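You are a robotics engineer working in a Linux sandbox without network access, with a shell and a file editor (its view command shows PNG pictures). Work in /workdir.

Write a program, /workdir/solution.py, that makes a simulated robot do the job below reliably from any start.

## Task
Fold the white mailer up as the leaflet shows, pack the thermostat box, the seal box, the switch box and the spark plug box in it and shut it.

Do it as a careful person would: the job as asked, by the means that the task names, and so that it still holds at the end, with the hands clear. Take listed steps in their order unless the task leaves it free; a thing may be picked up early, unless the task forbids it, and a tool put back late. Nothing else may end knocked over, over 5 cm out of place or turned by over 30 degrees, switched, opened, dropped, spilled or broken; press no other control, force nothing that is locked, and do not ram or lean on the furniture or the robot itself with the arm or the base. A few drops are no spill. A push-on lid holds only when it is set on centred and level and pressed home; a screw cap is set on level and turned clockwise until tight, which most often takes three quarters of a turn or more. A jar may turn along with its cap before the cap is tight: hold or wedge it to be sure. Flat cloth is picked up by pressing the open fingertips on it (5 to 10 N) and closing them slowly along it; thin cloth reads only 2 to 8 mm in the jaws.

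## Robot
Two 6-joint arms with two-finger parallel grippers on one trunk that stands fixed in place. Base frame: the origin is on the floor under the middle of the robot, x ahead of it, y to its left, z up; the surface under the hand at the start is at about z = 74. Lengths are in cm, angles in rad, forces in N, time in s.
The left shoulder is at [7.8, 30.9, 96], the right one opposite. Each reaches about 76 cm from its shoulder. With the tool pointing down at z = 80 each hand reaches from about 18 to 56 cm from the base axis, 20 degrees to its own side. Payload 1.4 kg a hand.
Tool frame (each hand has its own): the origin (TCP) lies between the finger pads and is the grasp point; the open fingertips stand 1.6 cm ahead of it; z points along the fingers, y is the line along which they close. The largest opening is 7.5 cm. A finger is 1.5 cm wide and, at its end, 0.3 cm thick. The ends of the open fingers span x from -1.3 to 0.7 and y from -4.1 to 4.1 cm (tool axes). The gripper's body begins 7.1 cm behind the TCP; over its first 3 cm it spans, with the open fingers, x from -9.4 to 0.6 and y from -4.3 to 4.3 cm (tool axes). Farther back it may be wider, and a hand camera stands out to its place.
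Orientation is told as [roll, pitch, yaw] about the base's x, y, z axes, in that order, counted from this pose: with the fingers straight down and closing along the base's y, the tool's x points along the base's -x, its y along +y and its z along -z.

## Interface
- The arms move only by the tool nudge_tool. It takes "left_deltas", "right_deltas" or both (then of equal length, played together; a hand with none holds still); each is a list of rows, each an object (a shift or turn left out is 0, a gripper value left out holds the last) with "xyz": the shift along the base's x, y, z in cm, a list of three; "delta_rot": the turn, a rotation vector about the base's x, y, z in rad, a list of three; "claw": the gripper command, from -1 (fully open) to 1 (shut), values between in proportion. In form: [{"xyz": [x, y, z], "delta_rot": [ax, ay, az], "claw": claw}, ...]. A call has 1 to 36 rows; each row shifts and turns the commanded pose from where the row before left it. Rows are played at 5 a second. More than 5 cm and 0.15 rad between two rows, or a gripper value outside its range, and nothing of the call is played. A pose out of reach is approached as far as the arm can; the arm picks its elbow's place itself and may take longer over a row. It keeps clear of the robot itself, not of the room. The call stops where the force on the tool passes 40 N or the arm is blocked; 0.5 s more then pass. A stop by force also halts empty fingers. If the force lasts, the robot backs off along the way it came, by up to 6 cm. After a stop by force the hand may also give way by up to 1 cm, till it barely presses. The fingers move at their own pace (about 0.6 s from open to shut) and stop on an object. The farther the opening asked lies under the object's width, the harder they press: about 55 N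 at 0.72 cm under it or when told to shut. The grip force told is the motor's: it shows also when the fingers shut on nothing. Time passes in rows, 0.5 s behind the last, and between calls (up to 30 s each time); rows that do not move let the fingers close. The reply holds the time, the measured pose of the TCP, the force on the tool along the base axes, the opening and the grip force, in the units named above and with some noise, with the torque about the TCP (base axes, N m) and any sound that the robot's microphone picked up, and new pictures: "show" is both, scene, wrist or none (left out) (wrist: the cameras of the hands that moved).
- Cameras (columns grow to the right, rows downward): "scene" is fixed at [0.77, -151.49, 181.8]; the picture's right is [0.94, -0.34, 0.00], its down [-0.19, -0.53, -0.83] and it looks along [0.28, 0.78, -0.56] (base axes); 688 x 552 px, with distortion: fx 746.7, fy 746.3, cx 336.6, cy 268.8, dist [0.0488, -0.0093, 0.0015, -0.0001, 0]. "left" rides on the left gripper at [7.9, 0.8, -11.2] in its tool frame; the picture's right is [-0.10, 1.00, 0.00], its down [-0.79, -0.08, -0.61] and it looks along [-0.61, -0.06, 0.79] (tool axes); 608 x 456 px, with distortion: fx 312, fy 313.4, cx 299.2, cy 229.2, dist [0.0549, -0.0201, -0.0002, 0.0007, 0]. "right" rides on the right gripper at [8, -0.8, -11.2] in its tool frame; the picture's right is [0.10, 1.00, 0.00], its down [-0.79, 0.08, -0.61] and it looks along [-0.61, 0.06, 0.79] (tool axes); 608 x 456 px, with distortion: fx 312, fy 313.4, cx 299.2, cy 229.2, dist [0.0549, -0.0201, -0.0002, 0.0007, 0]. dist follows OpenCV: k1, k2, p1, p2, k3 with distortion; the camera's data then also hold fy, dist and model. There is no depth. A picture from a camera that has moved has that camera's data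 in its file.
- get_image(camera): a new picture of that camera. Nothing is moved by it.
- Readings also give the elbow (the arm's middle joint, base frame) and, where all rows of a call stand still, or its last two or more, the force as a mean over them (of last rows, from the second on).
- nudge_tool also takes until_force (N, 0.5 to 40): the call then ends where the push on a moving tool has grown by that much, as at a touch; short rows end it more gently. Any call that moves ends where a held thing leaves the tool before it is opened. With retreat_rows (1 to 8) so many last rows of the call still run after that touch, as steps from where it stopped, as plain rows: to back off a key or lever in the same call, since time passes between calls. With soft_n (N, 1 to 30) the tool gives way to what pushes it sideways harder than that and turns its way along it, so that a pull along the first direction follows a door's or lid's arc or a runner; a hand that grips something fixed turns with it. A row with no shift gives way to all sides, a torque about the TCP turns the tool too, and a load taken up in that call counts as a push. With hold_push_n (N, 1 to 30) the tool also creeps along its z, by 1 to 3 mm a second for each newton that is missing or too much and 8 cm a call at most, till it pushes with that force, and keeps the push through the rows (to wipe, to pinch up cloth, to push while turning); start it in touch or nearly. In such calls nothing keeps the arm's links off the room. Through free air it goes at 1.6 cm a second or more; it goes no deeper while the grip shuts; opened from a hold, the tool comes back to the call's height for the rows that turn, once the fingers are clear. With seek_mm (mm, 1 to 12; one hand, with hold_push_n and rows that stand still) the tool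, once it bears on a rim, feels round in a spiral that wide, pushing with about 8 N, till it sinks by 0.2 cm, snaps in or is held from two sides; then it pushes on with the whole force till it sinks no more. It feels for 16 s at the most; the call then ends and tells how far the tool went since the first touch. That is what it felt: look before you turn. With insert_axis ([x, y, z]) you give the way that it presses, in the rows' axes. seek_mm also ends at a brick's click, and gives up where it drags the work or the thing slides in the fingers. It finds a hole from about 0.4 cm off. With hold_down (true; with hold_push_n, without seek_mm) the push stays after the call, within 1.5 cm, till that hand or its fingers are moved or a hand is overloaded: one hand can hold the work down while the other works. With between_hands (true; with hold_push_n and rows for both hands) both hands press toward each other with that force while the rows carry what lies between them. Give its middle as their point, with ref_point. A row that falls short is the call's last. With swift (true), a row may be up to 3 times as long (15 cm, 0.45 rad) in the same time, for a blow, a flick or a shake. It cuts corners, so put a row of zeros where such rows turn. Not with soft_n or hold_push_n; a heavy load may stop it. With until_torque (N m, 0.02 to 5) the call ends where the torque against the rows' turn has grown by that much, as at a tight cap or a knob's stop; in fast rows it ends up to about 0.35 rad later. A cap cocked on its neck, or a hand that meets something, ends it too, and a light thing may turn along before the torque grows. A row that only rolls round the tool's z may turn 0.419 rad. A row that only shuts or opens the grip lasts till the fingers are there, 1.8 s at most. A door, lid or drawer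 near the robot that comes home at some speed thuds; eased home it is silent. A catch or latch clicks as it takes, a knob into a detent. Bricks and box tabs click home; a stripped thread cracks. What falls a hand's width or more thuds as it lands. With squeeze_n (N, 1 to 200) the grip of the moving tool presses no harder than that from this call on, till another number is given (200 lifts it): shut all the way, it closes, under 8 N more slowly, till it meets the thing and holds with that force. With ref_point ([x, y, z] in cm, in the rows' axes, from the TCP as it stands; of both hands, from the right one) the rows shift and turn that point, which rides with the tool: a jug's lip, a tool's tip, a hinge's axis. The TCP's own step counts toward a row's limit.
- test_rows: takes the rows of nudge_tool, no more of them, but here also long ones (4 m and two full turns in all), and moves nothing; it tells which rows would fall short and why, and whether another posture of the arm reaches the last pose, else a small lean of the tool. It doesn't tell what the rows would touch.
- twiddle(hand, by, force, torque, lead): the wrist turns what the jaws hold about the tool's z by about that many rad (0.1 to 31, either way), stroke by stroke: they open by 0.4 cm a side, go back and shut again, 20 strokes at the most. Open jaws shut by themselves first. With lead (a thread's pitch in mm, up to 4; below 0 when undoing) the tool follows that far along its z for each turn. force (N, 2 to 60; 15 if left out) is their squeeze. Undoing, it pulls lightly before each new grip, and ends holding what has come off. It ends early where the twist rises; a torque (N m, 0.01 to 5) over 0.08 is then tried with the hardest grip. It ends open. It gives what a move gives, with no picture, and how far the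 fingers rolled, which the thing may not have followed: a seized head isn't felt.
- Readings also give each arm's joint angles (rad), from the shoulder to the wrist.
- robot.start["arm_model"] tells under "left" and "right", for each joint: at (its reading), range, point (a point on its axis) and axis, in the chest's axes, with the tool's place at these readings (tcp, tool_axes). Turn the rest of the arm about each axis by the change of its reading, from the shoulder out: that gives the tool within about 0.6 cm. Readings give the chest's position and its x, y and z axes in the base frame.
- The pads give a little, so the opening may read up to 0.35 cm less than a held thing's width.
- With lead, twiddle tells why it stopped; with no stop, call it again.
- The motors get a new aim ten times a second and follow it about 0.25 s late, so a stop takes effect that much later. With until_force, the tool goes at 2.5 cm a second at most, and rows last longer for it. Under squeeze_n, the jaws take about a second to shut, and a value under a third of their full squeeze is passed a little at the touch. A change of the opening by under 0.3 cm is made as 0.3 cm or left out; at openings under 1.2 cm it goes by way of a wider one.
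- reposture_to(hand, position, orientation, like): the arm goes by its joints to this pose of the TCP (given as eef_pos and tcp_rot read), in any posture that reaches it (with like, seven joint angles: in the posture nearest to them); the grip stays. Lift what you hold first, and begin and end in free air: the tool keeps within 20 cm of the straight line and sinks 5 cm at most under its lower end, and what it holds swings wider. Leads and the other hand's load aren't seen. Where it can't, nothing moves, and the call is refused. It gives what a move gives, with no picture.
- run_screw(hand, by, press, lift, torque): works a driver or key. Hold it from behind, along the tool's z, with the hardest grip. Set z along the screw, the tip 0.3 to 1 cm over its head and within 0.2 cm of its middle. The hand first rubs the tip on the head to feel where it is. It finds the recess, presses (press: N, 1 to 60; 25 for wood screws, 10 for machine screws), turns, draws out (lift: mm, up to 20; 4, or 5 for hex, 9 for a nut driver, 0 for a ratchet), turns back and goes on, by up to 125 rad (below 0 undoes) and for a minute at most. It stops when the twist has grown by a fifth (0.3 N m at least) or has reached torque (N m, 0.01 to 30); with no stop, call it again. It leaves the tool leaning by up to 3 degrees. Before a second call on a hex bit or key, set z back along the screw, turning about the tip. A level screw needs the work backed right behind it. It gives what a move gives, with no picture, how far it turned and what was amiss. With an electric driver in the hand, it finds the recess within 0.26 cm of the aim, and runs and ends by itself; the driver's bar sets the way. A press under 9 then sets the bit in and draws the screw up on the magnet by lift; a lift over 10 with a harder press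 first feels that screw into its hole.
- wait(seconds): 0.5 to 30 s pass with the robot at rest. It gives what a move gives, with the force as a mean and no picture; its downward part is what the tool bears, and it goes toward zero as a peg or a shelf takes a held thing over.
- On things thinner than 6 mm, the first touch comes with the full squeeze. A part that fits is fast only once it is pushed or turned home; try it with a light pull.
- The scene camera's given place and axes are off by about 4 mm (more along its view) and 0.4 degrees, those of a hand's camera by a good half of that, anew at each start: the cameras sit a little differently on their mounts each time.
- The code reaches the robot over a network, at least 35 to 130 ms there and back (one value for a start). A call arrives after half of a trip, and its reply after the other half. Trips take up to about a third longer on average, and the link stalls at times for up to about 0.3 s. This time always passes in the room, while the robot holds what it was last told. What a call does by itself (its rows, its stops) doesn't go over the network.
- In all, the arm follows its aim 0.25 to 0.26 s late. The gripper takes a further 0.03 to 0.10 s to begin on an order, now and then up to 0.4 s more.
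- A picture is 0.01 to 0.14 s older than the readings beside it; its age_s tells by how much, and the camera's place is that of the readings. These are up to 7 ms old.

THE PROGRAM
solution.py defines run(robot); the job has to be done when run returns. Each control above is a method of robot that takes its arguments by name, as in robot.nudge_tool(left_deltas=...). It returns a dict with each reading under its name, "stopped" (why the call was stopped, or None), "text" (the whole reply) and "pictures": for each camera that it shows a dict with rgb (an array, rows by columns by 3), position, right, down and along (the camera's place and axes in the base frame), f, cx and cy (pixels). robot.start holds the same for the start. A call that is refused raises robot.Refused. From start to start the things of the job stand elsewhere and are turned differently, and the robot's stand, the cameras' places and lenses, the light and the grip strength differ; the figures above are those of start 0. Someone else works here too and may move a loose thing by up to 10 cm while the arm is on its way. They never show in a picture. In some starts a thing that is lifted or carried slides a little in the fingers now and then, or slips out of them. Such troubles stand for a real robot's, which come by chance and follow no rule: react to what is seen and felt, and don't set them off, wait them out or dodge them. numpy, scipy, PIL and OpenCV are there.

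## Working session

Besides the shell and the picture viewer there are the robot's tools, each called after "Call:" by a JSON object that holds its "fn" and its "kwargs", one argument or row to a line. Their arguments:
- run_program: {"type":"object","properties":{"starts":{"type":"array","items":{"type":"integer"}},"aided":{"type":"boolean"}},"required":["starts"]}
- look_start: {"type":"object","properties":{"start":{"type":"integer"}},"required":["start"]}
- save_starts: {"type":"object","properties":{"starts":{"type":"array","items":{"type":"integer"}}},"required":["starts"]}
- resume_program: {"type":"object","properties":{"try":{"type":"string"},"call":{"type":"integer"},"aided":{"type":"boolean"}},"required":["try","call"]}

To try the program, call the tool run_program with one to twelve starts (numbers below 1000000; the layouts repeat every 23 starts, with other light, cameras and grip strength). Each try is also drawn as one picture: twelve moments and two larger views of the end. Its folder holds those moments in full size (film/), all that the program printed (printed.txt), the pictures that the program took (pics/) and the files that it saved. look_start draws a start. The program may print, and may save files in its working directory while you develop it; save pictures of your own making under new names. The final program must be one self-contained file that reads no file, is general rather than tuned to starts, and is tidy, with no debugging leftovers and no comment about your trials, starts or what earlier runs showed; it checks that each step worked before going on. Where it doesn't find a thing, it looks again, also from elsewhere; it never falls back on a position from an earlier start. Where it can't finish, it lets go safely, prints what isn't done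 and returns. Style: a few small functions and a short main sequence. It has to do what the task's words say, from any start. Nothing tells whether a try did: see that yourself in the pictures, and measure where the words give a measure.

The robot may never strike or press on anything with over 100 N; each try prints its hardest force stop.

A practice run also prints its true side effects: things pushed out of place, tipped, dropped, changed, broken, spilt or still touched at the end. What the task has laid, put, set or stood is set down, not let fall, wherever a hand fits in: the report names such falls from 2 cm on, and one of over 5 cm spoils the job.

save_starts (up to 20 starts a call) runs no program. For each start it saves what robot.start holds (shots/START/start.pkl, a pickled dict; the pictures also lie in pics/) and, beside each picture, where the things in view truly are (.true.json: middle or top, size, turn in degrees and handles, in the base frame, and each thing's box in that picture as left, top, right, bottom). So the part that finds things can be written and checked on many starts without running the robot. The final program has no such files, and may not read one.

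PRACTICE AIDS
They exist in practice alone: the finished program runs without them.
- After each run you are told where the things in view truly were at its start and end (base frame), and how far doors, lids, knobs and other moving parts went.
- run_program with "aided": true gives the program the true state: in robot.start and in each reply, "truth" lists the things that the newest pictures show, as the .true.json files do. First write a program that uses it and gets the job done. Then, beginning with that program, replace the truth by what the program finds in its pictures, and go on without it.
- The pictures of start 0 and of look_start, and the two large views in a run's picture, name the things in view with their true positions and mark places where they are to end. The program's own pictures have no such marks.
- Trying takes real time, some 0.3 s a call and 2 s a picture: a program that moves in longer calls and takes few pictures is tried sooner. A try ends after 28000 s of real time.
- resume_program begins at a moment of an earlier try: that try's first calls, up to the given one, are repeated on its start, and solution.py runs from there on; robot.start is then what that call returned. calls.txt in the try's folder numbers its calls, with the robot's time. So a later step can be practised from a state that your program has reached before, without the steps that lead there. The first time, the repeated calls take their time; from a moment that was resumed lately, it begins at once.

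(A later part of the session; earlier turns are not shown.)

```bash
cd /workdir && cat src/4_room.py
```

```text
# ---------------------------------------------------------------- finding things and making room

HOME = (34, -22, 25), aim(40, 5)
LOOKOUTS = [HOME, ((32, -16, 28), aim(10, 12)), ((42, -28, 24), aim(80, 0) @ Rx(8))]
SIDE_VIEWS = [((28, -36, 23), aim(-5, 0)), ((38, -22, 23), aim(-35, 0))]
CALIBRATION = [((33, -14, 20), aim(30, 0)), ((42, -16, 18), aim(100, 0)), ((40, -25, 14), aim(90, 45)),
               ((38, -14, 12), aim(90, 55, -90)), ((36, -8, 12), aim(0, 30)), ((36, -8, 14), aim(90, 28)),
               ((34, -6, 20), aim(-30, 0))]
WORK_ZONES = [(18, 70, -18, 18), (29, 51, -38, 38), (33, 49, 0, 46)]  # x and y ranges, the lid towards +y
TRAY = V(40.5, 0, -90)


def lookout(arm, pose=HOME):
    return Step(arm.own, *pose, w=0)


def go_home(bot, *arms):
    bot.travel({arm: lookout(arm) for arm in arms or bot.arms})


def rise(bot, arms, height):
    """Take the load off and lift the fingertips straight up to a height."""
    starts = {arm: here(arm) for arm in arms}
    bot.both({arm: [step, lifted(step, max(0, TABLE + height - step.T[2, 3]))]
              for arm, step in starts.items()}, speed=11, rest=0)


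def look(bot, mailer, *flaps):
    """See where the mailer is, and how these flaps stand; from elsewhere too, if need be."""
    for pose in LOOKOUTS:
        bot.travel({arm: lookout(arm, pose) for arm in bot.arms})
        views = [bot.view(arm) for arm in bot.arms]
        if mailer.see(views, flaps):
            return views
        mailer.touched(30)
    raise Stuck('the mailer is not to be seen')


def approach(bot, mailer, arm, hover):
    """Go to the pose that hover gives, and again if the mailer is then seen elsewhere."""
    for _ in range(3):
        step = hover()
        bot.travel({arm: step})
        mailer.touched(0.1)
        mailer.update(bot.view(arm))
        if gap(step.T, hover().T)[0] < 1.5:
            return


def survey(bot, mailer):
    """See the flat blank from many poses, which calibrates the arms."""
    look(bot, mailer)
    for arm in bot.arms:
        for pose in CALIBRATION:
            bot.travel({arm: lookout(arm, pose)})
            mailer.update(bot.view(arm))
        go_home(bot, arm)


def scan(bot, arms, poses):
    views = []
    for pose in poses:
        bot.travel({arm: lookout(arm, pose) for arm in arms})
        views += [bot.view(arm) for arm in arms]
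    return views


def find(bot, boxes):
    """Find these boxes on the table; returns the views that it took."""
    views = scan(bot, bot.arms, SIDE_VIEWS)
    if not all([box.find(views) for box in boxes]):
        views += scan(bot, bot.arms, LOOKOUTS)
        for box in boxes:
            if not box.find(views):
                raise Stuck(f'the {box.name} is not to be seen')
    return views


def nearest_arm(bot, box):
    return bot.left if box.place[1] > 0 else bot.right


def box_grip(place, R, z=0.8, **options):
    return Step(planar(*place), V(0, 0, z), R, **options)


def reaches(arm, mailer, place, R):
    """Whether the arm gets to a box here, with its camera clear of the trunk and of a standing lid."""
    x, y, _ = tf(box_grip(place, R).T, [9, 0, -13.5])
    return (x > 19.5 and (abs(y) > 18 or mailer.angle['back'] < 35)
            and all(arm.solve(box_grip(place, R, z).T) is not None for z in (0.8, 9.5)))


def grasps(arm, mailer, box, leans, headings=(0, 180)):
    """Tool axes, in the box's frame, with which the arm can take it."""
    headings = sorted(headings, key=lambda heading: abs(wrap(box.place[2] + heading - arm.bearing(box.place))))
    holds = [aim(heading, lean) for lean in leans for heading in headings]
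    return [R for R in holds if reaches(arm, mailer, box.place, R)]


def pick(bot, arm, box, R):
    """Take a box with these tool axes in its frame, and lift it a little."""
    hover, width = box_grip(box.place, R, 9, w=OPEN), box.size @ np.abs(R[:, 1])
    bot.travel({arm: hover})
    if not box.find([bot.view(arm)]) or np.any(V(*gap(hover.T, box_grip(box.place, R, 9).T)) > (2.5, 0.3)):
        return False
    bot.move(arm, box_grip(box.place, R, 5, w=width + 2.6), box_grip(box.place, R), speed=7, free=True)
    bot.grip(arm, 0, squeeze=10)
    if abs(arm.opening - width) > 0.6:
        raise Stuck(f'the {box.name} is not in the fingers')
    bot.carrying = True
    rise(bot, [arm], 5)
    return True


def release(bot, arm, by=1.1):
    bot.carrying = False
    bot.grip(arm, min(OPEN, arm.opening + by))


def work_place(mailer):
    """The flat blank is worked on with the lid to that side which is nearer."""
    side = np.sign(np.cos(mailer.place[2] * D))
    return V(39.5, 3 * side, mailer.place[2] + wrap(90 - 90 * side - mailer.place[2]))


def on_the_way(mailer, point, margin):
    """Whether the blank passes within margin of a point as it is slid to its place."""
    for share in np.linspace(0, 1, 12):
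        place = mailer.place + share * (work_place(mailer) - mailer.place)
        x, y, _ = tf(inv(planar(*place)), [*point[:2], TABLE])
        if any(cv2.pointPolygonTest(np.float32(outline), (x, y), True) > -margin
               for *_, outline in PANELS.values()):
            return True
    return False


def in_work_zone(mailer, point, margin):
    x, y = point[0], point[1] * np.sign(work_place(mailer)[1])
    return any(x0 - margin < x < x1 + margin and y0 - margin < y < y1 + margin for x0, x1, y0, y1 in WORK_ZONES)


def clear_radius(views, point):
    """How far round a point the table is seen to be bare."""
    radii = np.arange(0, 12.0, 0.5)
    rings = np.array([[[point[0] + r * np.cos(t), point[1] + r * np.sin(t), TABLE]
                       for t in np.arange(48) * np.pi / 24] for r in radii])
    bare = np.any([view.sample(view.stuff, rings) < 0.5 for view in views], 0)
    return radii[np.argmax(np.r_[bare.mean(1)[:-1] < 0.97, True])]


def park(bot, mailer, box, views, dislike):
    """Set a box down on a bare spot that is little disliked, turned so that it can be packed."""
    arm, spots = nearest_arm(bot, box), []
    for x in range(36, 63, 2):
        for y in range(-52, -14, 2):
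            p = tf(arm.own, [x, y, 0])
            room = clear_radius(views, p) - box.radius
            if room > 1.2:
                spots.append((dislike(p) - min(room, 3) + x / 4, V(p[0], p[1], arm.bearing(p))))
    holds = grasps(arm, mailer, box, (25, 40, 10, -5), (0, 180, 90, 270) if box.size[0] < 6.5 else (0, 180))
    for _, spot in sorted(spots, key=lambda spot: spot[0]):
        for R, turn in itertools.product(holds, (0, 180, 25, -25, 155, -155)):
            if (reaches(arm, mailer, spot + V(0, 0, turn), R)
                    and reaches(arm, mailer, spot, aim(wrap(2 * turn) / 2, box.lean))):
                return carry(bot, arm, box, R, spot + V(0, 0, turn))
    raise Stuck(f'there is no room for the {box.name}')


def carry(bot, arm, box, R, place):
    if pick(bot, arm, box, R):
        bot.travel({arm: box_grip(place, R, 5)}, speed=14)
        bot.move(arm, box_grip(place, R, 0.75), speed=5)
        release(bot, arm, 2.6)
        rise(bot, [arm], 9)
        box.place = place


def make_room(bot, mailer, boxes, sliding):
    """Park the boxes that are in the way of the sliding blank, or else of the folding hands."""
    def dislike(box, p, margin):
        return (100 * on_the_way(mailer, p, box.radius + margin)
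                + 20 * in_work_zone(mailer, p, box.radius + margin - 2))

    for _ in range(8):
        views = find(bot, boxes)
        box = next((box for box in boxes if dislike(box, box.place, 1) > 50 * sliding), None)
        if box is None:
            return
        park(bot, mailer, box, views, lambda p: dislike(box, p, 2))
    raise Stuck('the boxes are in the way')


def drag(bot, mailer, place):
    """Slide the flat blank under the shut fingertips of both hands."""
    start, end = planar(*mailer.place), planar(*place)
    across = between(start, end, 0.5)[1, :3]
    spots = {arm: way * min(12.5, 9.3 / max(-way[1], 0.01)) + V(0, 0, THICK)
             for arm, way in zip(bot.arms, (across, -across))}

    def at(arm, share, z=0, press=0, pull=0):
        p, ahead = (tf(between(start, end, s), spots[arm]) for s in (share, share + 0.01))
        lean = np.clip((np.linalg.norm((p - arm.points[0])[:2]) - 36) * 1.3, 5, 42)
        push = pull * (ahead - p) / np.linalg.norm(ahead - p) - V(0, 0, press)
        return Step(WORLD, p + V(0, 0, z), aim(arm.bearing(p), lean, -arm.bearing(p)), push, w=0)

    bot.travel({arm: at(arm, 0, 7) for arm in spots})
    mailer.see([bot.view(arm) for arm in spots])
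    if np.linalg.norm(start[:2, 3] - mailer.place[:2]) < 2:
        bot.both({arm: [at(arm, 0, 1), at(arm, 0), at(arm, 0, 0, 14)]
                  + [at(arm, share, 0, 14, 5.7) for share in np.linspace(0, 1, 10)]
                  + [at(arm, 1), at(arm, 1, 8)] for arm in spots}, speed=7, rest=0)
        mailer.touched(4, mailer.place + 0.85 * (place - mailer.place))


def position(bot, mailer, boxes):
    """Bring the blank to where both hands reach all of its flaps, with the boxes out of their way."""
    make_room(bot, mailer, boxes, sliding=True)
    for _ in range(7):
        look(bot, mailer)
        change = work_place(mailer) - mailer.place
        if np.all(np.abs(change) < (1.5, 2, 7)):
            make_room(bot, mailer, boxes, sliding=False)
            mailer.face(V(1, 0, 0))
            return
        drag(bot, mailer, mailer.place + change * min(1.15, 55 / (abs(change[2]) + 1)))
    raise Stuck('the blank does not slide to its place')
```

```bash
cd /workdir && cat src/5_fold.py
```

```text
# ---------------------------------------------------------------- folding the walls

def arms_of(bot, direction):
    """The arm on the side to which a direction points, and the other one."""
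    return bot.arms if direction[1] > 0 else bot.arms[::-1]


def peel(bot, mailer, flap):
    """Raise a flat flap's edge: one pad presses behind the crease, the other draws the edge to it."""
    arm = arms_of(bot, mailer.pose[:3, 1])[0]
    y, way, length, inside = (-5.15, 1, 5.7, 1.05) if flap == 'front' else (20.91, -1, 5.19, 1.3)

    def at(slope, width, z=0, press=0, **options):
        C = mailer.pose @ frame([-1.5, y, 0], Rz(90 * way))
        R = Ry(slope - 2.3) @ aim(0, 0, -90 * way)
        return Step(C, V(inside, 0, THICK + z), R, V(0, 0, -press), width, way, **options)

    lift = [V(inside, 0, 0) + polar(angle, length) for angle in np.linspace(5, 45, 9)]
    lift = [(np.arctan2(z, x) / D, np.hypot(x, z)) for x, _, z in lift]
    for _ in range(4):
        approach(bot, mailer, arm, lambda: at(0, OPEN, 7))
        bot.move(arm, at(0, OPEN, 2.5), at(0, OPEN, 1.5), speed=6, free=True)
        bot.settle(arm)
        bot.move(arm, at(0, OPEN), at(0, OPEN, 0, 21, rows=3, twist=(0, -20, 0)), speed=2)
        bot.move(arm, at(0, inside + length, 0, 21, twist=(0, -20, 0), ask=0), rest=4, squeeze_n=12)
        bot.move(arm, *[at(*pose, 0, 21, twist=(0, 30, 0), ask=length - 1.2) for pose in lift], speed=8, rest=0)
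        held, slope = arm.opening > length - 0.8, lift[-1][0]
        bot.wait(2 if held else 0.5)
        bot.move(arm, at(slope, OPEN, 0, 21), at(slope, OPEN), at(slope, OPEN, 5), speed=8, rest=0, squeeze_n=200)
        mailer.touched(0.7)
        mailer.expect({flap: 18 if held else 6}, 6)
        if held:
            return
    raise Stuck(f'the edge of the {flap} flap does not come up')


def sweep(bot, arm, C, tool, radius, start, end, load, most):
    """Push a flap round its crease C and hold it there; the push grows while the fingertip lags."""
    goal, at, arm.load = start, start, load
    for _ in range(16):
        last, goal = goal, min(end, max(goal, at + 28))
        bot.move(arm, *[Step(C, polar(t, radius) - polar(t + 90, 0.45), tool(t),
                             along=polar(t + 90 - (last - at) / 2, 1 / radius))
                        for t in np.linspace(last, goal, 4)[1:]], speed=8, rest=0)
        x, _, z = tf(inv(C), arm.tip(arm.q)[:3, 3])
        at = wrap(np.arctan2(z, x) / D - 90) + 90 + np.arctan2(0.45, radius) / D
        if at > end - 2.5:
            break
        normal = C[:3, :3] @ polar(at + 90, 1)
        stiffness = radius ** 2 / (normal @ arm.compliance() @ normal)
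        arm.load = np.clip(arm.load + 0.7 * (goal - at) * D * stiffness, 0, most)
    bot.wait(3)


def slide_under(bot, mailer, arm, name, shift, R, edge):
    """Bring the shut fingertips along the table under a raised edge; returns the crease's frame."""
    def C():
        return mailer.crease(name) @ frame([0, shift, 0])

    approach(bot, mailer, arm, lambda: Step(C(), V(edge + 3.2, 0, 7), R, w=0))
    bot.move(arm, Step(C(), V(edge + 1.7, 0, 1), R), Step(C(), V(edge + 1.2, 0, 0.35), R), speed=8, free=True)
    bot.move(arm, Step(C(), V(edge - 1.1, 0, 0.35), R))
    return C()


def fold_back(bot, mailer):
    """Lift the lid by its tuck flap, reach under it and fold the back wall."""
    arm, holder = arms_of(bot, mailer.pose[:3, 1])
    flat = mailer.angle['back'] < 35
    for flap in ('front', 'tuck'):
        if flat and mailer.angle[flap] < 11:
            peel(bot, mailer, flap)

    def hold(z, push=(0, 0, 0)):
        return Step(mailer.pose, V(0, -2.8, THICK + z), aim(80, 54, -90), push, w=0, rows=3)

    def tool(t):
        return aim(193, np.interp(t, (90, 150), (58, 42)), 90)

    go_home(bot, arm)
    approach(bot, mailer, holder, lambda: hold(7))
    bot.move(holder, hold(1), hold(0), hold(0, (0, 4, -21)), speed=5)
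    C = mailer.crease('back')
    if flat:
        C = slide_under(bot, mailer, arm, 'back', 0, tool(0), 20.9)
        path = [*zip(np.linspace(5, 92, 12), np.linspace(19.8, 18.4, 12)), (75, 19), (55, 19.5), (35, 18)]
        bot.move(arm, *[Step(C, polar(*point), tool(0)) for point in path], speed=12, rest=0)
    else:
        bot.travel({arm: Step(C, V(24, 0, 7), tool(0), w=0)})
    bot.move(arm, Step(C, polar(12, 12), tool(0)), Step(C, V(4.7, 0, 0.8), tool(0)), speed=12)
    sweep(bot, arm, C, tool, 4.6, 30, 163, 14, 80)
    bot.move(arm, *[Step(C, polar(t, 5), tool(t)) for t in (150, 130, 110, 90, 65)],
             Step(C, V(14, 0, 3), tool(0)), Step(C, V(22, 0, 14), tool(0)), speed=9, rest=0)
    rise(bot, [holder], 10)
    mailer.touched()
    mailer.expect({'back': 90, 'lid': 0, 'tuck': 15, '+back ear': -28, '-back ear': -28}, 8)
    mailer.expect({'+wing': 0, '-wing': 0}, 3)
    look(bot, mailer, 'back')
    return mailer.angle['back'] > 78


def fold_front(bot, mailer):
    holder, arm = arms_of(bot, mailer.pose[:3, 1])
    if mailer.angle['front'] < 11:
        peel(bot, mailer, 'front')

    def hold(x, y, z, push=(0, 0, 0)):
        return Step(mailer.pose, V(x, y, z), aim(-5, 25, 5), push, w=0, rows=3)

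    def tool(t):
        return aim(168, np.interp(t, (60, 150), (60, 55)), -90)

    approach(bot, mailer, holder, lambda: hold(-4, -2, 26))
    bot.move(holder, hold(-2.5, 0, 7), hold(-1, 1.3, 1.3), speed=12, free=True)
    bot.move(holder, hold(-1, 1.3, THICK), hold(-1, 1.3, THICK, (0, -3, -16)))
    C = slide_under(bot, mailer, arm, 'front', 1.5, tool(0), 5.7)
    sweep(bot, arm, C, tool, 4.6, 15, 150, 12, 80)
    bot.move(arm, *[Step(C, polar(t, 5), tool(t)) for t in (130, 110, 90, 65)],
             Step(C, V(9, 0, 12), tool(0)), speed=8, rest=0)
    bot.move(holder, here(holder), hold(-2.5, 0, 7), hold(-4, -2, 26), speed=12, rest=0)
    mailer.touched()
    mailer.expect({'front': 85, '+front ear': -8, '-front ear': -8}, 8)
    look(bot, mailer, 'front')
    return mailer.angle['front'] > 70


def front_grip(pose, z=0, **options):
    return Step(pose, V(-4, -5.15, 3.1 + z), aim(0, 28), **options)


def wall_grip(pose, y=-1, z=2.2, **options):
    return Step(pose, V(8.49, y, z), Rx(30) @ aim(180, 0, -90), **options)


def take_front(bot, mailer, arm):
    """Grip the front wall, turn the tray's front to the robot and press it on the table."""
    def wall():
        return mailer.pose @ frame([0, -4.5 * np.cos(mailer.angle['front'] * D), 0])

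    approach(bot, mailer, arm, lambda: front_grip(wall(), 20, w=4))
    bot.move(arm, front_grip(wall(), 5), speed=12, free=True)
    bot.move(arm, front_grip(wall()), speed=6)
    bot.grip(arm, 0, squeeze=40)
    if not 0.1 < arm.opening < 0.6:
        raise Stuck('the front wall is not in the fingers')
    start, end = planar(*mailer.place), planar(*TRAY)
    poses = [between(start, end, share) @ mailer.mirror for share in np.linspace(0, 1, 7)]
    bot.move(arm, *[front_grip(pose, 0.3) for pose in poses], speed=12)
    bot.move(arm, front_grip(poses[-1]), front_grip(poses[-1], push=(0, 0, -16), rows=3), speed=5)
    mailer.touched(1, TRAY)
    mailer.expect({'front': 90}, 2)


def leave_front(bot, mailer, arm):
    bot.move(arm, here(arm), rest=0)
    bot.grip(arm, 3)
    bot.move(arm, front_grip(mailer.pose @ frame([-2, 0, 0]), 5),
             front_grip(mailer.pose @ frame([-10, -2, 0]), 12), speed=12, rest=0)


def take_wall(bot, mailer, arm):
    """Grip the finished wall on the -x side and press it on the table."""
    def side():
        return mailer.pose @ MIRROR

    approach(bot, mailer, arm, lambda: wall_grip(side() @ frame([5, 0, 0]), -4, 12, w=3.4))
    bot.move(arm, wall_grip(side(), -2, 7.5), wall_grip(side()), speed=8, free=True)
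    bot.grip(arm, 0, squeeze=40)
    if not 0.6 < arm.opening < 1.3:
        raise Stuck('the side wall is not in the fingers')
    bot.move(arm, wall_grip(side(), push=(0, 0, -15), rows=3))
    mailer.touched(0.4)


def leave_wall(bot, pose, arm):
    bot.move(arm, here(arm), rest=0)
    bot.grip(arm, 2.6)
    bot.move(arm, wall_grip(pose, -2.5, 8), wall_grip(pose @ frame([5, 0, 0]), -5, 13), speed=10, rest=0)


def fold_in(bot, mailer, arm, flap, y, axes, start, end):
    """Fold an ear or a wing in from the +x side; axes gives the tool's in the mailer's frame."""
    def C():
        return mailer.crease(flap) @ frame([0, y, 0])

    def tool(t):
        return C()[:3, :3].T @ mailer.pose[:3, :3] @ axes(np.clip(t / 90, 0, 1))

    approach(bot, mailer, arm, lambda: Step(C(), polar(start, 4.1) + V(7, 0, 0), tool(0), w=0))
    bot.move(arm, Step(C(), polar(start, 4.1), tool(0)), speed=8, free=True)
    sweep(bot, arm, C(), tool, 3.7, start, end, 3, 25)
    bot.move(arm, *[Step(C(), polar(t, 3.8), tool(t)) for t in (125, 100, 70)],
             Step(C(), V(9, 0, 4.5), tool(70)), speed=9, rest=0)
    mailer.expect({flap: 87}, 6)


def fold_ears(bot, mailer, arm):
    for flap, y, axes in (('+front ear', -8.2, lambda share: aim(180, 55)),
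                          ('+back ear', 8.2, lambda share: aim(168 - 30 * share, 55, 14 - 10 * share))):
        if mailer.angle[flap] < 65:
            fold_in(bot, mailer, arm, flap, y, axes, min(mailer.angle[flap], -5) - 22, 152)
    path = [Step(mailer.pose, V(x, 0, z), aim(180, 55), w=4) for x, z in ((14, 5), (11.5, 2.8), (7.6, 2.8), (12, 3.5))]
    bot.move(arm, *path, speed=9, rest=0)


def roll(bot, mailer, arm, holder, tip):
    """Roll the +x side flap over the ears; the holder tips the tray to let a finger under it."""
    def C():
        return mailer.crease('+outer') @ frame([0, -1, 0])

    def tool(lean, tilt):
        return Rx(tilt) @ aim(180, lean, -90)

    def at(p, lean, width, push=(0, 0, 0), tilt=30):
        return Step(C(), p, tool(lean, tilt), push, w=width, finger=1)

    low = tool(58, 12)
    approach(bot, mailer, arm, lambda: Step(C(), V(17, 0, 7), low, w=0))
    rest, tipped = here(holder), mailer.pose @ tip @ inv(mailer.pose) @ here(holder).T
    pressing = here(holder, push=(0, 0, -17), rows=3)
    bot.move(holder, rest, Step(WORLD, tipped[:3, 3], tipped[:3, :3]), speed=6)
    bot.move(arm, Step(C(), V(15, 0, 1.2), low), Step(C(), V(10.6, 0, 0.8), low), speed=7, free=True)
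    bot.both({holder: [rest, pressing], arm: [Step(C(), V(10.6, 0, 2.5), low)]}, speed=5)
    bot.move(arm, *[at(polar(t, 10.4 - 2.5 * u) - polar(t + 90, 0.4), 58 - 28 * u, 3.4 * u * u, polar(t + 90, 1), 12 + 18 * u)
                    for u, t in zip(np.linspace(0, 1, 6), np.linspace(25, 92, 6))], speed=10, rest=0)
    bot.move(arm, *[at(V(0, 0, 5.81) + polar(t, 2.1) - polar(t + 90, 0.35), 43 - t / 7, 3.3, polar(t + 90, 3.5))
                    for t in (110, 130, 150, 170, 185, 195)], speed=4, rest=0)
    bot.move(arm, at(V(-2.6, 0, 4), 10, 3.3, (1, 0, -3)), at(V(-2.8, 0, 2.4), 3, 3.3, (1, 0, -1)),
             at(V(-3, 0, 1.1), 0, 3.3), speed=4, rest=0)
    bot.move(arm, at(V(-2.3, 0, 1.1), 0, 2.5), at(V(-0.8, 0, 1.1), 0, 0.8), speed=2, rest=0, squeeze_n=35)
    bot.grip(arm, 0, squeeze=35)


def seat(bot, mailer, arm):
    """Press the rolled wall down in a light grip until its tabs click."""
    for _ in range(3):
        bot.grip(arm, 1.5)
        bot.move(arm, wall_grip(mailer.pose, z=2.6), rest=0)
        bot.grip(arm, 0, squeeze=8)
        bot.wait(0.5)
        bot.move(arm, wall_grip(mailer.pose, push=(0, 0, -14), rows=4))
        bot.move(arm, wall_grip(mailer.pose, z=1.8), rest=0)
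        if 'click' in bot.heard:
            return True
    return False


def fold_side(bot, mailer):
    """Ears in and wall rolled on the +x side, holding the front wall or the finished side."""
    first = mailer.angle['-outer'] < 70
    holder, arm = arms_of(bot, -(planar(*TRAY) @ mailer.mirror)[:3, 0])
    (take_front if first else take_wall)(bot, mailer, holder)
    mailer.update(bot.view(arm))
    fold_ears(bot, mailer, arm)
    bot.heard = ''
    roll(bot, mailer, arm, holder, about((-8.8, 5.15, 0), Rx(-5) @ Ry(-5)) if first else
         about((-8.8, 0, 0), Ry(-7.5)) @ frame([0, 0, 0.3]))
    seated = seat(bot, mailer, arm)
    leave_wall(bot, mailer.pose, arm)
    if first:
        leave_front(bot, mailer, holder)
    else:
        leave_wall(bot, mailer.pose @ MIRROR, holder)
    mailer.touched()
    mailer.expect({'+outer': 90, '+top': 83, '+inner': 97, '+front ear': 90, '+back ear': 90, 'back': 89}, 2)
    look(bot, mailer, '+outer')
    return seated and mailer.angle['+outer'] > 80
```

```bash
cd /workdir && cat src/6_pack.py src/7_main.py dev.py
```

```text
# ---------------------------------------------------------------- packing and shutting

def work_from(mailer, arm):
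    """Let the tray's +x side be this arm's."""
    mailer.face(-arm.own[:3, 1])


def fetch(bot, mailer, box):
    """Take a box as it is to be held in the tray; one that lies awkwardly is first set down anew."""
    for _ in range(4):
        views = find(bot, [box])
        arm = nearest_arm(bot, box)
        holds = grasps(arm, mailer, box, [box.lean])
        if not holds:
            park(bot, mailer, box, views, lambda p: 100 * (abs(p[1]) < 27))
        elif pick(bot, arm, box, holds[0]):
            return arm
    raise Stuck(f'the {box.name} cannot be taken')


def pack(bot, mailer, box):
    """Set a box down at its spot in the tray, on the side of the arm that brings it."""
    arm = fetch(bot, mailer, box)
    work_from(mailer, arm)
    entry, x, y, z = box.spot

    def at(*p):
        return Step(mailer.pose, V(*p), Rx(17) @ aim(180, box.lean) if box.lean < 30 else aim(90, box.lean))

    bot.travel({arm: at(21, -4, 5)}, speed=14)
    bot.move(arm, at(17, -4, 5), at(15, -4, 9.5), speed=10, free=True)
    mailer.touched(0.1)
    mailer.update(bot.view(arm))
    bot.move(arm, at(entry, -2, 9.5), at(entry, y - 0.5, 8), at(entry, y, z + 1.6), speed=10, free=True)
    bot.settle(arm)
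    bot.move(arm, at(x, y, z + 1.4), at(x, y, z + 0.75 + 0.3 * (box.lean < 30)), speed=4)
    release(bot, arm)
    bot.move(arm, at(x, y - 1.5, 9), at(x + 6, -6, 12), speed=12, rest=0)
    mailer.touched(0.2)
    views = look(bot, mailer)
    inside = [tf(inv(mailer.pose), p) for view in views for p in box.patches(view, z + box.size[2])]
    return any(abs(x) < 8 and abs(y) < 5 for x, y, _ in inside)


def tuck_grip(mailer, out=1.6, tuck=None, lid=None, **options):
    """The fingers on both faces of the tuck flap, so far out from its crease."""
    angles = mailer.angle | {name: angle for name, angle in (('tuck', tuck), ('lid', lid)) if angle is not None}
    slope = angles['back'] - 90 + angles['lid'] + angles['tuck']
    return Step(mailer.pose, tf(folded(angles)['tuck'], (2.5, 20.91 + out, 0.15)), Rx(slope) @ aim(180, 28), **options)


def take_tuck(bot, mailer, arm):
    work_from(mailer, arm)
    approach(bot, mailer, arm, lambda: tuck_grip(mailer, 9, w=5))
    bot.move(arm, tuck_grip(mailer), speed=7, free=True)
    bot.grip(arm, 0, squeeze=40)
    if not 0.1 < arm.opening < 0.6:
        raise Stuck('the tuck flap is not in the fingers')
    bot.move(arm, tuck_grip(mailer, push=(0, 0, -10), rows=3))
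    mailer.touched(0.3)


def leave_tuck(bot, mailer, arm):
    work_from(mailer, arm)
    bot.move(arm, here(arm), rest=0)
    bot.grip(arm, 4)
    bot.move(arm, tuck_grip(mailer, 9), speed=12, rest=0)


def fold_wing(bot, mailer, arm):
    holder = bot.other(arm)
    take_tuck(bot, mailer, holder)
    work_from(mailer, arm)
    fold_in(bot, mailer, arm, '+wing', 16, lambda share: aim(168 - 38 * share, 62, 14 - 10 * share), -22, 162)
    leave_tuck(bot, mailer, holder)
    work_from(mailer, arm)
    look(bot, mailer, '+wing')
    return mailer.angle['+wing'] > 78


def backstop(mailer, y=5.9, x=0, z=3):
    """The shut fingertips of the arm on the -x side behind the back wall."""
    return Step(mailer.pose @ MIRROR, V(x, y, z), aim(195, 55, -90), w=0)


def brace(bot, mailer, arm):
    bot.travel({arm: backstop(mailer, 6.8, 16, 8)})
    bot.move(arm, backstop(mailer, 6.8, 9), backstop(mailer, 6.8, 1), backstop(mailer), speed=10, free=True)


def unbrace(bot, mailer, arm):
    bot.move(arm, backstop(mailer, 6.8, 2), backstop(mailer, 6.8, 11, 8), speed=10, rest=0)


def fold_tuck(bot, mailer, arm):
    take_tuck(bot, mailer, arm)
    brace(bot, mailer, bot.other(arm))
    bot.move(arm, *[tuck_grip(mailer, tuck=t, lid=-11 * t / 94, push=(0, 0, -4), twist=(14, 0, 0))
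                    for t in (30, 45, 60, 75, 85, 94)], speed=10)
    bot.wait(2)
    mailer.expect({'tuck': 54, 'lid': 0}, 6)
    bot.move(arm, tuck_grip(mailer, tuck=75), tuck_grip(mailer), speed=12)
    leave_tuck(bot, mailer, arm)
    unbrace(bot, mailer, bot.other(arm))
    mailer.touched()
    look(bot, mailer, 'tuck')
    return mailer.angle['tuck'] > 40


def corner_grip(pose, lid, tuck, tilt, clear):
    """One fingertip on the tuck flap, the other just over the lid."""
    places = folded({'back': 90, 'lid': lid, 'tuck': tuck})
    p, across = tf(places['tuck'], (0, 24.5, 0)), Rx(tilt)[:, 1]
    span = -(tf(inv(places['lid']), p)[2] + clear) / (places['lid'][:3, 2] @ across)
    return Step(pose, p + span * across, Rx(tilt) @ aim(180, 28), Rx(lid) @ V(0, -2, 0), w=span, finger=-1)


def shut(bot, mailer, arm):
    """Bring the lid down with the tuck flap bent in, feed that behind the front wall and press."""
    other = bot.other(arm)
    work_from(mailer, arm)

    def pose():
        return mailer.pose @ frame([0, -0.4, -0.3])

    def first(z):
        return lifted(corner_grip(pose(), 0, max(mailer.angle['tuck'], 40), 0, 1.2), z)

    def pads(y, z, tilt, width, press, finger=1):
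        return Step(pose(), V(0, y, z), Rx(tilt) @ aim(180, 28), V(0, 0, -press), width, finger, rows=3)

    brace(bot, mailer, other)
    approach(bot, mailer, arm, lambda: first(7))
    bot.move(arm, first(2.8), first(1), speed=10, free=True)
    down = [corner_grip(pose(), *stage) for stage in (
        (1, 70, 0, 0.8), (4, 92, 0, 0.4), (9, 108, 3, 0.3), (22, 112, 10, 0.3), (38, 114, 17, 0.3),
        (50, 115, 22, 0.3), (58, 115, 24, 0.3))]
    feed = [pads(-4.2, 7.1, 20, 4.2, 2), pads(-4.4, 6.9, 17, 3.7, 3), pads(-5.9, 7, 8, 5.2, 3), pads(-6.5, 6, 3, 5.2, 4)]
    for step in down + feed:
        bot.firmly({arm: [step], other: [backstop(mailer, 5.8)]}, speed=5, squeeze_n=25)
    arm.bias = other.bias = np.zeros(6)
    presses = [pads(-1.3, 6.1, 3, 5.2, press, -1) for press in (8, 15, 15, 0)]
    bot.move(arm, *presses, lifted(presses[-1], 9), speed=4, squeeze_n=200)
    unbrace(bot, mailer, other)
    mailer.touched()
    mailer.expect({'lid': 90, 'tuck': 90}, 3)
    bot.wait(3)
    look(bot, mailer, 'lid', 'tuck')
    return mailer.angle['lid'] > 85 and mailer.angle['tuck'] > 75
# ---------------------------------------------------------------- the job

def back_off(bot):
    """Let go of whatever is held or touched and draw both hands back along their fingers."""
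    for arm in bot.arms:
        arm.bias = np.zeros(6)
        bot.move(arm, here(arm), rest=0)
        release(bot, arm, 2 if arm.opening > 0.1 else 0)
        tip = arm.tip(arm.goal)
        for back, up in ((7, 8), (4, 8), (0, 8), (0, 4)):
            away = Step(WORLD, tf(tip, [0, 0, -back]), tip[:3, :3])
            if tip[2, 3] < TABLE + 24 and arm.ik(lifted(away, up).T, arm.goal) is not None:
                bot.move(arm, away, lifted(away, up), speed=8, rest=0)
                break


def attempt(bot, mailer, step, *arguments):
    """Repeat a step until it tells that it worked."""
    trouble = 'it did not come out right'
    for _ in range(3):
        try:
            if step(bot, mailer, *arguments) in (None, True):
                return
        except Stuck as error:
            trouble = error
            back_off(bot)
            mailer.touched(1)
            look(bot, mailer)
    raise Stuck(trouble)


def other_side(bot, mailer):
    mailer.face(-mailer.pose[:3, 0])


def job(bot):
    thermostat, switch, seal, plug = boxes = [
        Box('thermostat box', (5.6, 5.2, 2.6), lambda blue, green: blue > 0.45, (3.4, 3.4, 0.5, 0.3)),
        Box('switch box', (5.8, 3.2, 2.6), lambda blue, green: (green < -0.14) & (blue < -0.1), (3, 3, 0.5, 0.3)),
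        Box('seal box', (6, 4, 1.8), lambda blue, green: (green > 0.13) & (blue > 0), (4.4, 4.4, 0.5, 2.9)),
        Box('spark plug box', (8.5, 2.3, 2.3), lambda blue, green: (blue < -0.25) & (green > 0.06), (2.9, 2.3, 0.5, 2.9), 20)]
    return [('find the mailer', survey), ('make room', position, boxes),
            ('fold the back wall', fold_back), ('fold the front wall', fold_front),
            ('fold the first side', fold_side), ('turn to the other side', other_side), ('fold the second side', fold_side),
            *[(f'pack the {box.name}', pack, box) for box in boxes],
            ('fold the left wing', fold_wing, bot.left), ('fold the right wing', fold_wing, bot.right),
            ('fold the tuck flap', fold_tuck, bot.left), ('shut the lid', shut, bot.left)]


def run(robot):
    bot = Bot(robot)
    mailer = Mailer(bot.arms)
    steps = job(bot)
    try:
        while steps:
            attempt(bot, mailer, *steps[0][1:])
            steps.pop(0)
    except (Stuck, robot.Refused) as error:
        print(f'Stopped: {error}. Not done:', ', '.join(step[0] for step in steps))


# ======== development wrapper
import sys, pickle, base64, zlib, time as _time, traceback
np.set_printoptions(precision=2, suppress=True, linewidth=200)
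RESUME = None
STOP = ''
DEV = {}
SHORT = {'front wall':'F','back wall':'B','lid':'Lid','tuck flap':'T','front ear':'fe','back ear':'be','outer wall':'o','wall top':'t','inner wall':'i','lid wing':'w'}
MINE = {'front':'F','back':'B','lid':'Lid','tuck':'T','front ear':'fe','back ear':'be','outer':'o','top':'t','inner':'i','wing':'w'}
def log(*a):
    with open('log.txt', 'a') as f: print(*a, file=f)
def where():
    f = sys._getframe(); o = []
    while f:
        if f.f_code.co_filename == where.__code__.co_filename and f.f_lineno < log.__code__.co_firstlineno and f.f_code.co_name not in ('send','move','both','play','run','attempt','firmly','view','see','<listcomp>','<lambda>','update'):
            o.append('%s:%d' % (f.f_code.co_name, f.f_lineno))
        f = f.f_back
    return '>'.join(o[::-1])
class Counted:
    def __init__(s, robot):
        s.r = robot; s.n = 0; s.Refused = robot.Refused; s.start = robot.start; s.T = {}; s.shown = {}; s.clock = 0; s.note(robot.start)
    def note(s, r):
        t = r.get('truth') or []; s.fresh = set()
        for x in (t['things'] if isinstance(t, dict) else t):
            n = x['name']
            if 'now' in x and n.startswith('white'):
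                n = n[13:]; pre = ''
                if n.startswith(('left', 'right')): pre = n[0].upper(); n = n.split(' ', 1)[1]
                s.T[pre + SHORT[n]] = x['now']; s.fresh.add(pre + SHORT[n])
            elif 'centre' in x and 'yaw' in x:
                k = 'M' if n == 'white mailer' else n.split()[0][:6]
                s.T[k] = V(*x['centre'][:2], x['yaw'], x['centre'][2] - 74, x['tilt']); s.fresh.add(k)
    def changes(s):
        o = []
        for k, v in s.T.items():
            old = s.shown.get(k)
            if np.ndim(v):
                if old is None or np.any(np.abs(v - old) > (.25, .25, 1.5, .25, 1.5)): o.append('%s(%.1f %.1f %.0f z%.1f t%.0f)' % (k, *v)); s.shown[k] = v
            elif abs(v - (old or 0)) >= 3: o.append('%s=%.0f' % (k, v)); s.shown[k] = v
        return ' '.join(o)
    def __getattr__(s, k):
        def f(*a, **kw):
            s.n += 1; r = getattr(s.r, k)(*a, **kw); s.note(r); s.clock = r.get('clock', s.clock)
            extra = [t for t in r.get('text', '').split('\n') if t and k != 'get_image' and not t.startswith(('left_', 'right_', 'chest', 'clock', 'left joints', 'right joints'))]
            o = ''
            if 'bot' in DEV and k == 'nudge_tool':
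                B = DEV['mailer'].pose
                for arm in DEV['bot'].arms:
                    if arm.name + '_deltas' in kw:
                        q = np.array(r[arm.name + '_joint angles'])[JOINTS]; p = tf(inv(B), arm.tip(q)[:3, 3]); g = tf(inv(B), arm.tip(arm.goal)[:3, 3])
                        o += ' %s(%.1f %.1f %.1f)e(%.1f %.1f %.1f)F(%.0f %.0f %.0f)o%.2f' % (arm.name[0].upper(), *p, *(p - g), *(B[:3, :3].T @ r[arm.name + '_ft_force']), r[arm.name + '_opening'])
            if k != 'get_image': log('%d t%.0f %s%s |' % (s.n, s.clock, where(), o), s.changes(), '>>' + str(extra) if extra else '')
            return r
        return f
_view = Bot.view
def view(self, arm):
    picture = self.robot.get_image(camera=arm.name)['pictures'][arm.name]
    v = View(arm, picture); v.n = self.robot.n; M = DEV['mailer']
    with open('views.pkl', 'ab') as f:
        pickle.dump(dict(n=v.n, arm=arm.name, q=arm.q, backlash=arm.backlash, where=where(), T=dict(self.robot.T), fresh=self.robot.fresh, cam={k: x for k, x in picture.items() if k != 'rgb'},
                         mailer={k: x for k, x in M.__dict__.items() if k != 'arms'}), f)
    return v
Bot.view = view
def true_angle(M, name):
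    T = DEV['bot'].robot.T
    if name[0] in '+-': return T.get('RL'[int((name[0] == '+') != (M.mirror[0, 0] > 0))] + MINE[name[1:]])
    return T.get(MINE[name])
_fit, _update, _find, _judge = Mailer.fit, Mailer.update, Box.find, Mailer.judge
def fit(self, *a):
    r = _fit(self, *a); DEV.setdefault('shares', []).append('%.2f' % r[0]); return r
def update(self, v):
    t0 = _time.process_time(); DEV['shares'] = []; ok = _update(self, v); T = DEV['bot'].robot.T
    e = self.place - T['M'][:3] if 'M' in T else self.place.copy(); e[2] = wrap(e[2])
    bad = ' '.join('%s %.0f/%.0f' % (n, self.angle[n], true_angle(self, n)) for n in FLAPS if true_angle(self, n) is not None and abs(self.angle[n] - true_angle(self, n)) > 4)
    log('%d   see %s %s %s %s err(%.2f %.2f %.1f) sd %.2f cpu %.1f' % (v.n, v.arm.name[0], where(), '/'.join(DEV['shares']), 'ok' if ok else 'NO', *e, np.sqrt(self.cov[48, 48] + self.cov[49, 49]), _time.process_time() - t0), bad)
    return ok
def find_box(self, views):
    t0 = _time.process_time(); ok = _find(self, views); t = DEV['bot'].robot.T.get(self.name.split()[0][:6])
    e = self.place - t[:3] if t is not None else self.place.copy(); e[2] = wrap(2 * e[2]) / 2
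    log('%d   box %s %s %s err(%.2f %.2f %.0f) cpu %.1f' % (views[-1].n, self.name[:6], where(), 'ok' if ok else 'NO', *e, _time.process_time() - t0))
    return ok
def judge(self, views, flap):
    a = self.angle[flap]; _judge(self, views, flap)
    if self.angle[flap] != a: log('  JUDGE', flap, round(a), '->', self.angle[flap], 'true', true_angle(self, flap))
Mailer.fit, Mailer.update, Box.find, Mailer.judge = fit, update, find_box, judge
_stuck = Stuck.__init__
def stuck(self, *a): log('STUCK', where(), *a); _stuck(self, *a)
Stuck.__init__ = stuck
_run, _job, _attempt, _Bot, _Mailer = run, job, attempt, Bot.__init__, Mailer.__init__
class Done(Exception): pass
def bot_init(self, robot): _Bot(self, robot); DEV['bot'] = self
def mailer_init(self, arms): _Mailer(self, arms); DEV['mailer'] = self
Bot.__init__, Mailer.__init__ = bot_init, mailer_init
def job(bot):
    steps = _job(bot); DEV['steps'] = list(steps); DEV['boxes'] = steps[1][2]; ck = DEV.get('ck')
    if ck:
        for arm, d in zip(bot.arms, ck['arms']): arm.__dict__.update(d)
        DEV['mailer'].__dict__.update(ck['mailer']); bot.reply = ck['reply']; bot.robot.T.update(ck['T'])
        for box, p in zip(DEV['boxes'], ck['boxes']): box.place = p
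        steps = steps[[s[0] for s in steps].index(ck['name']):]
    return steps
def attempt(bot, mailer, step, *arguments):
    k, name = next((k, s[0]) for k, s in enumerate(DEV['steps']) if s[1] is step and all(a is b for a, b in zip(s[2:], arguments)) and not DEV.get(k))
    DEV[k] = True
    slim = lambda r: {k: v for k, v in r.items() if k not in ('truth', 'text', 'pictures')}
    start = dict(slim(bot.robot.start), text='', pictures={n: {k: v for k, v in p.items() if k != 'rgb'} for n, p in bot.robot.start['pictures'].items()})
    pickle.dump(dict(name=name, n=bot.robot.n, start=start, reply=slim(bot.reply), arms=[a.__dict__ for a in bot.arms], T=bot.robot.T,
                     mailer={k: v for k, v in mailer.__dict__.items() if k != 'arms'}, boxes=[b.place for b in DEV['boxes']]), open('ck%02d.pkl' % k, 'wb'))
    if STOP and STOP in name: raise Done()
    log('## %d %s (call %d)' % (k, name, bot.robot.n))
    def noted(*a):
        r = step(*a)
        if r is not None and not r: log('NOT OK', name)
        return r
    _attempt(bot, mailer, noted, *arguments)
def run(robot):
    robot = Counted(robot)
    if RESUME:
        ck = DEV['ck'] = pickle.loads(zlib.decompress(base64.b64decode(RESUME))); robot.start = ck['start']; robot.n = ck['n']
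    try:
        _run(robot); log('END')
    except Done: log('STOPPED')
    except Exception: log('CRASH', traceback.format_exc()); print(traceback.format_exc())
```

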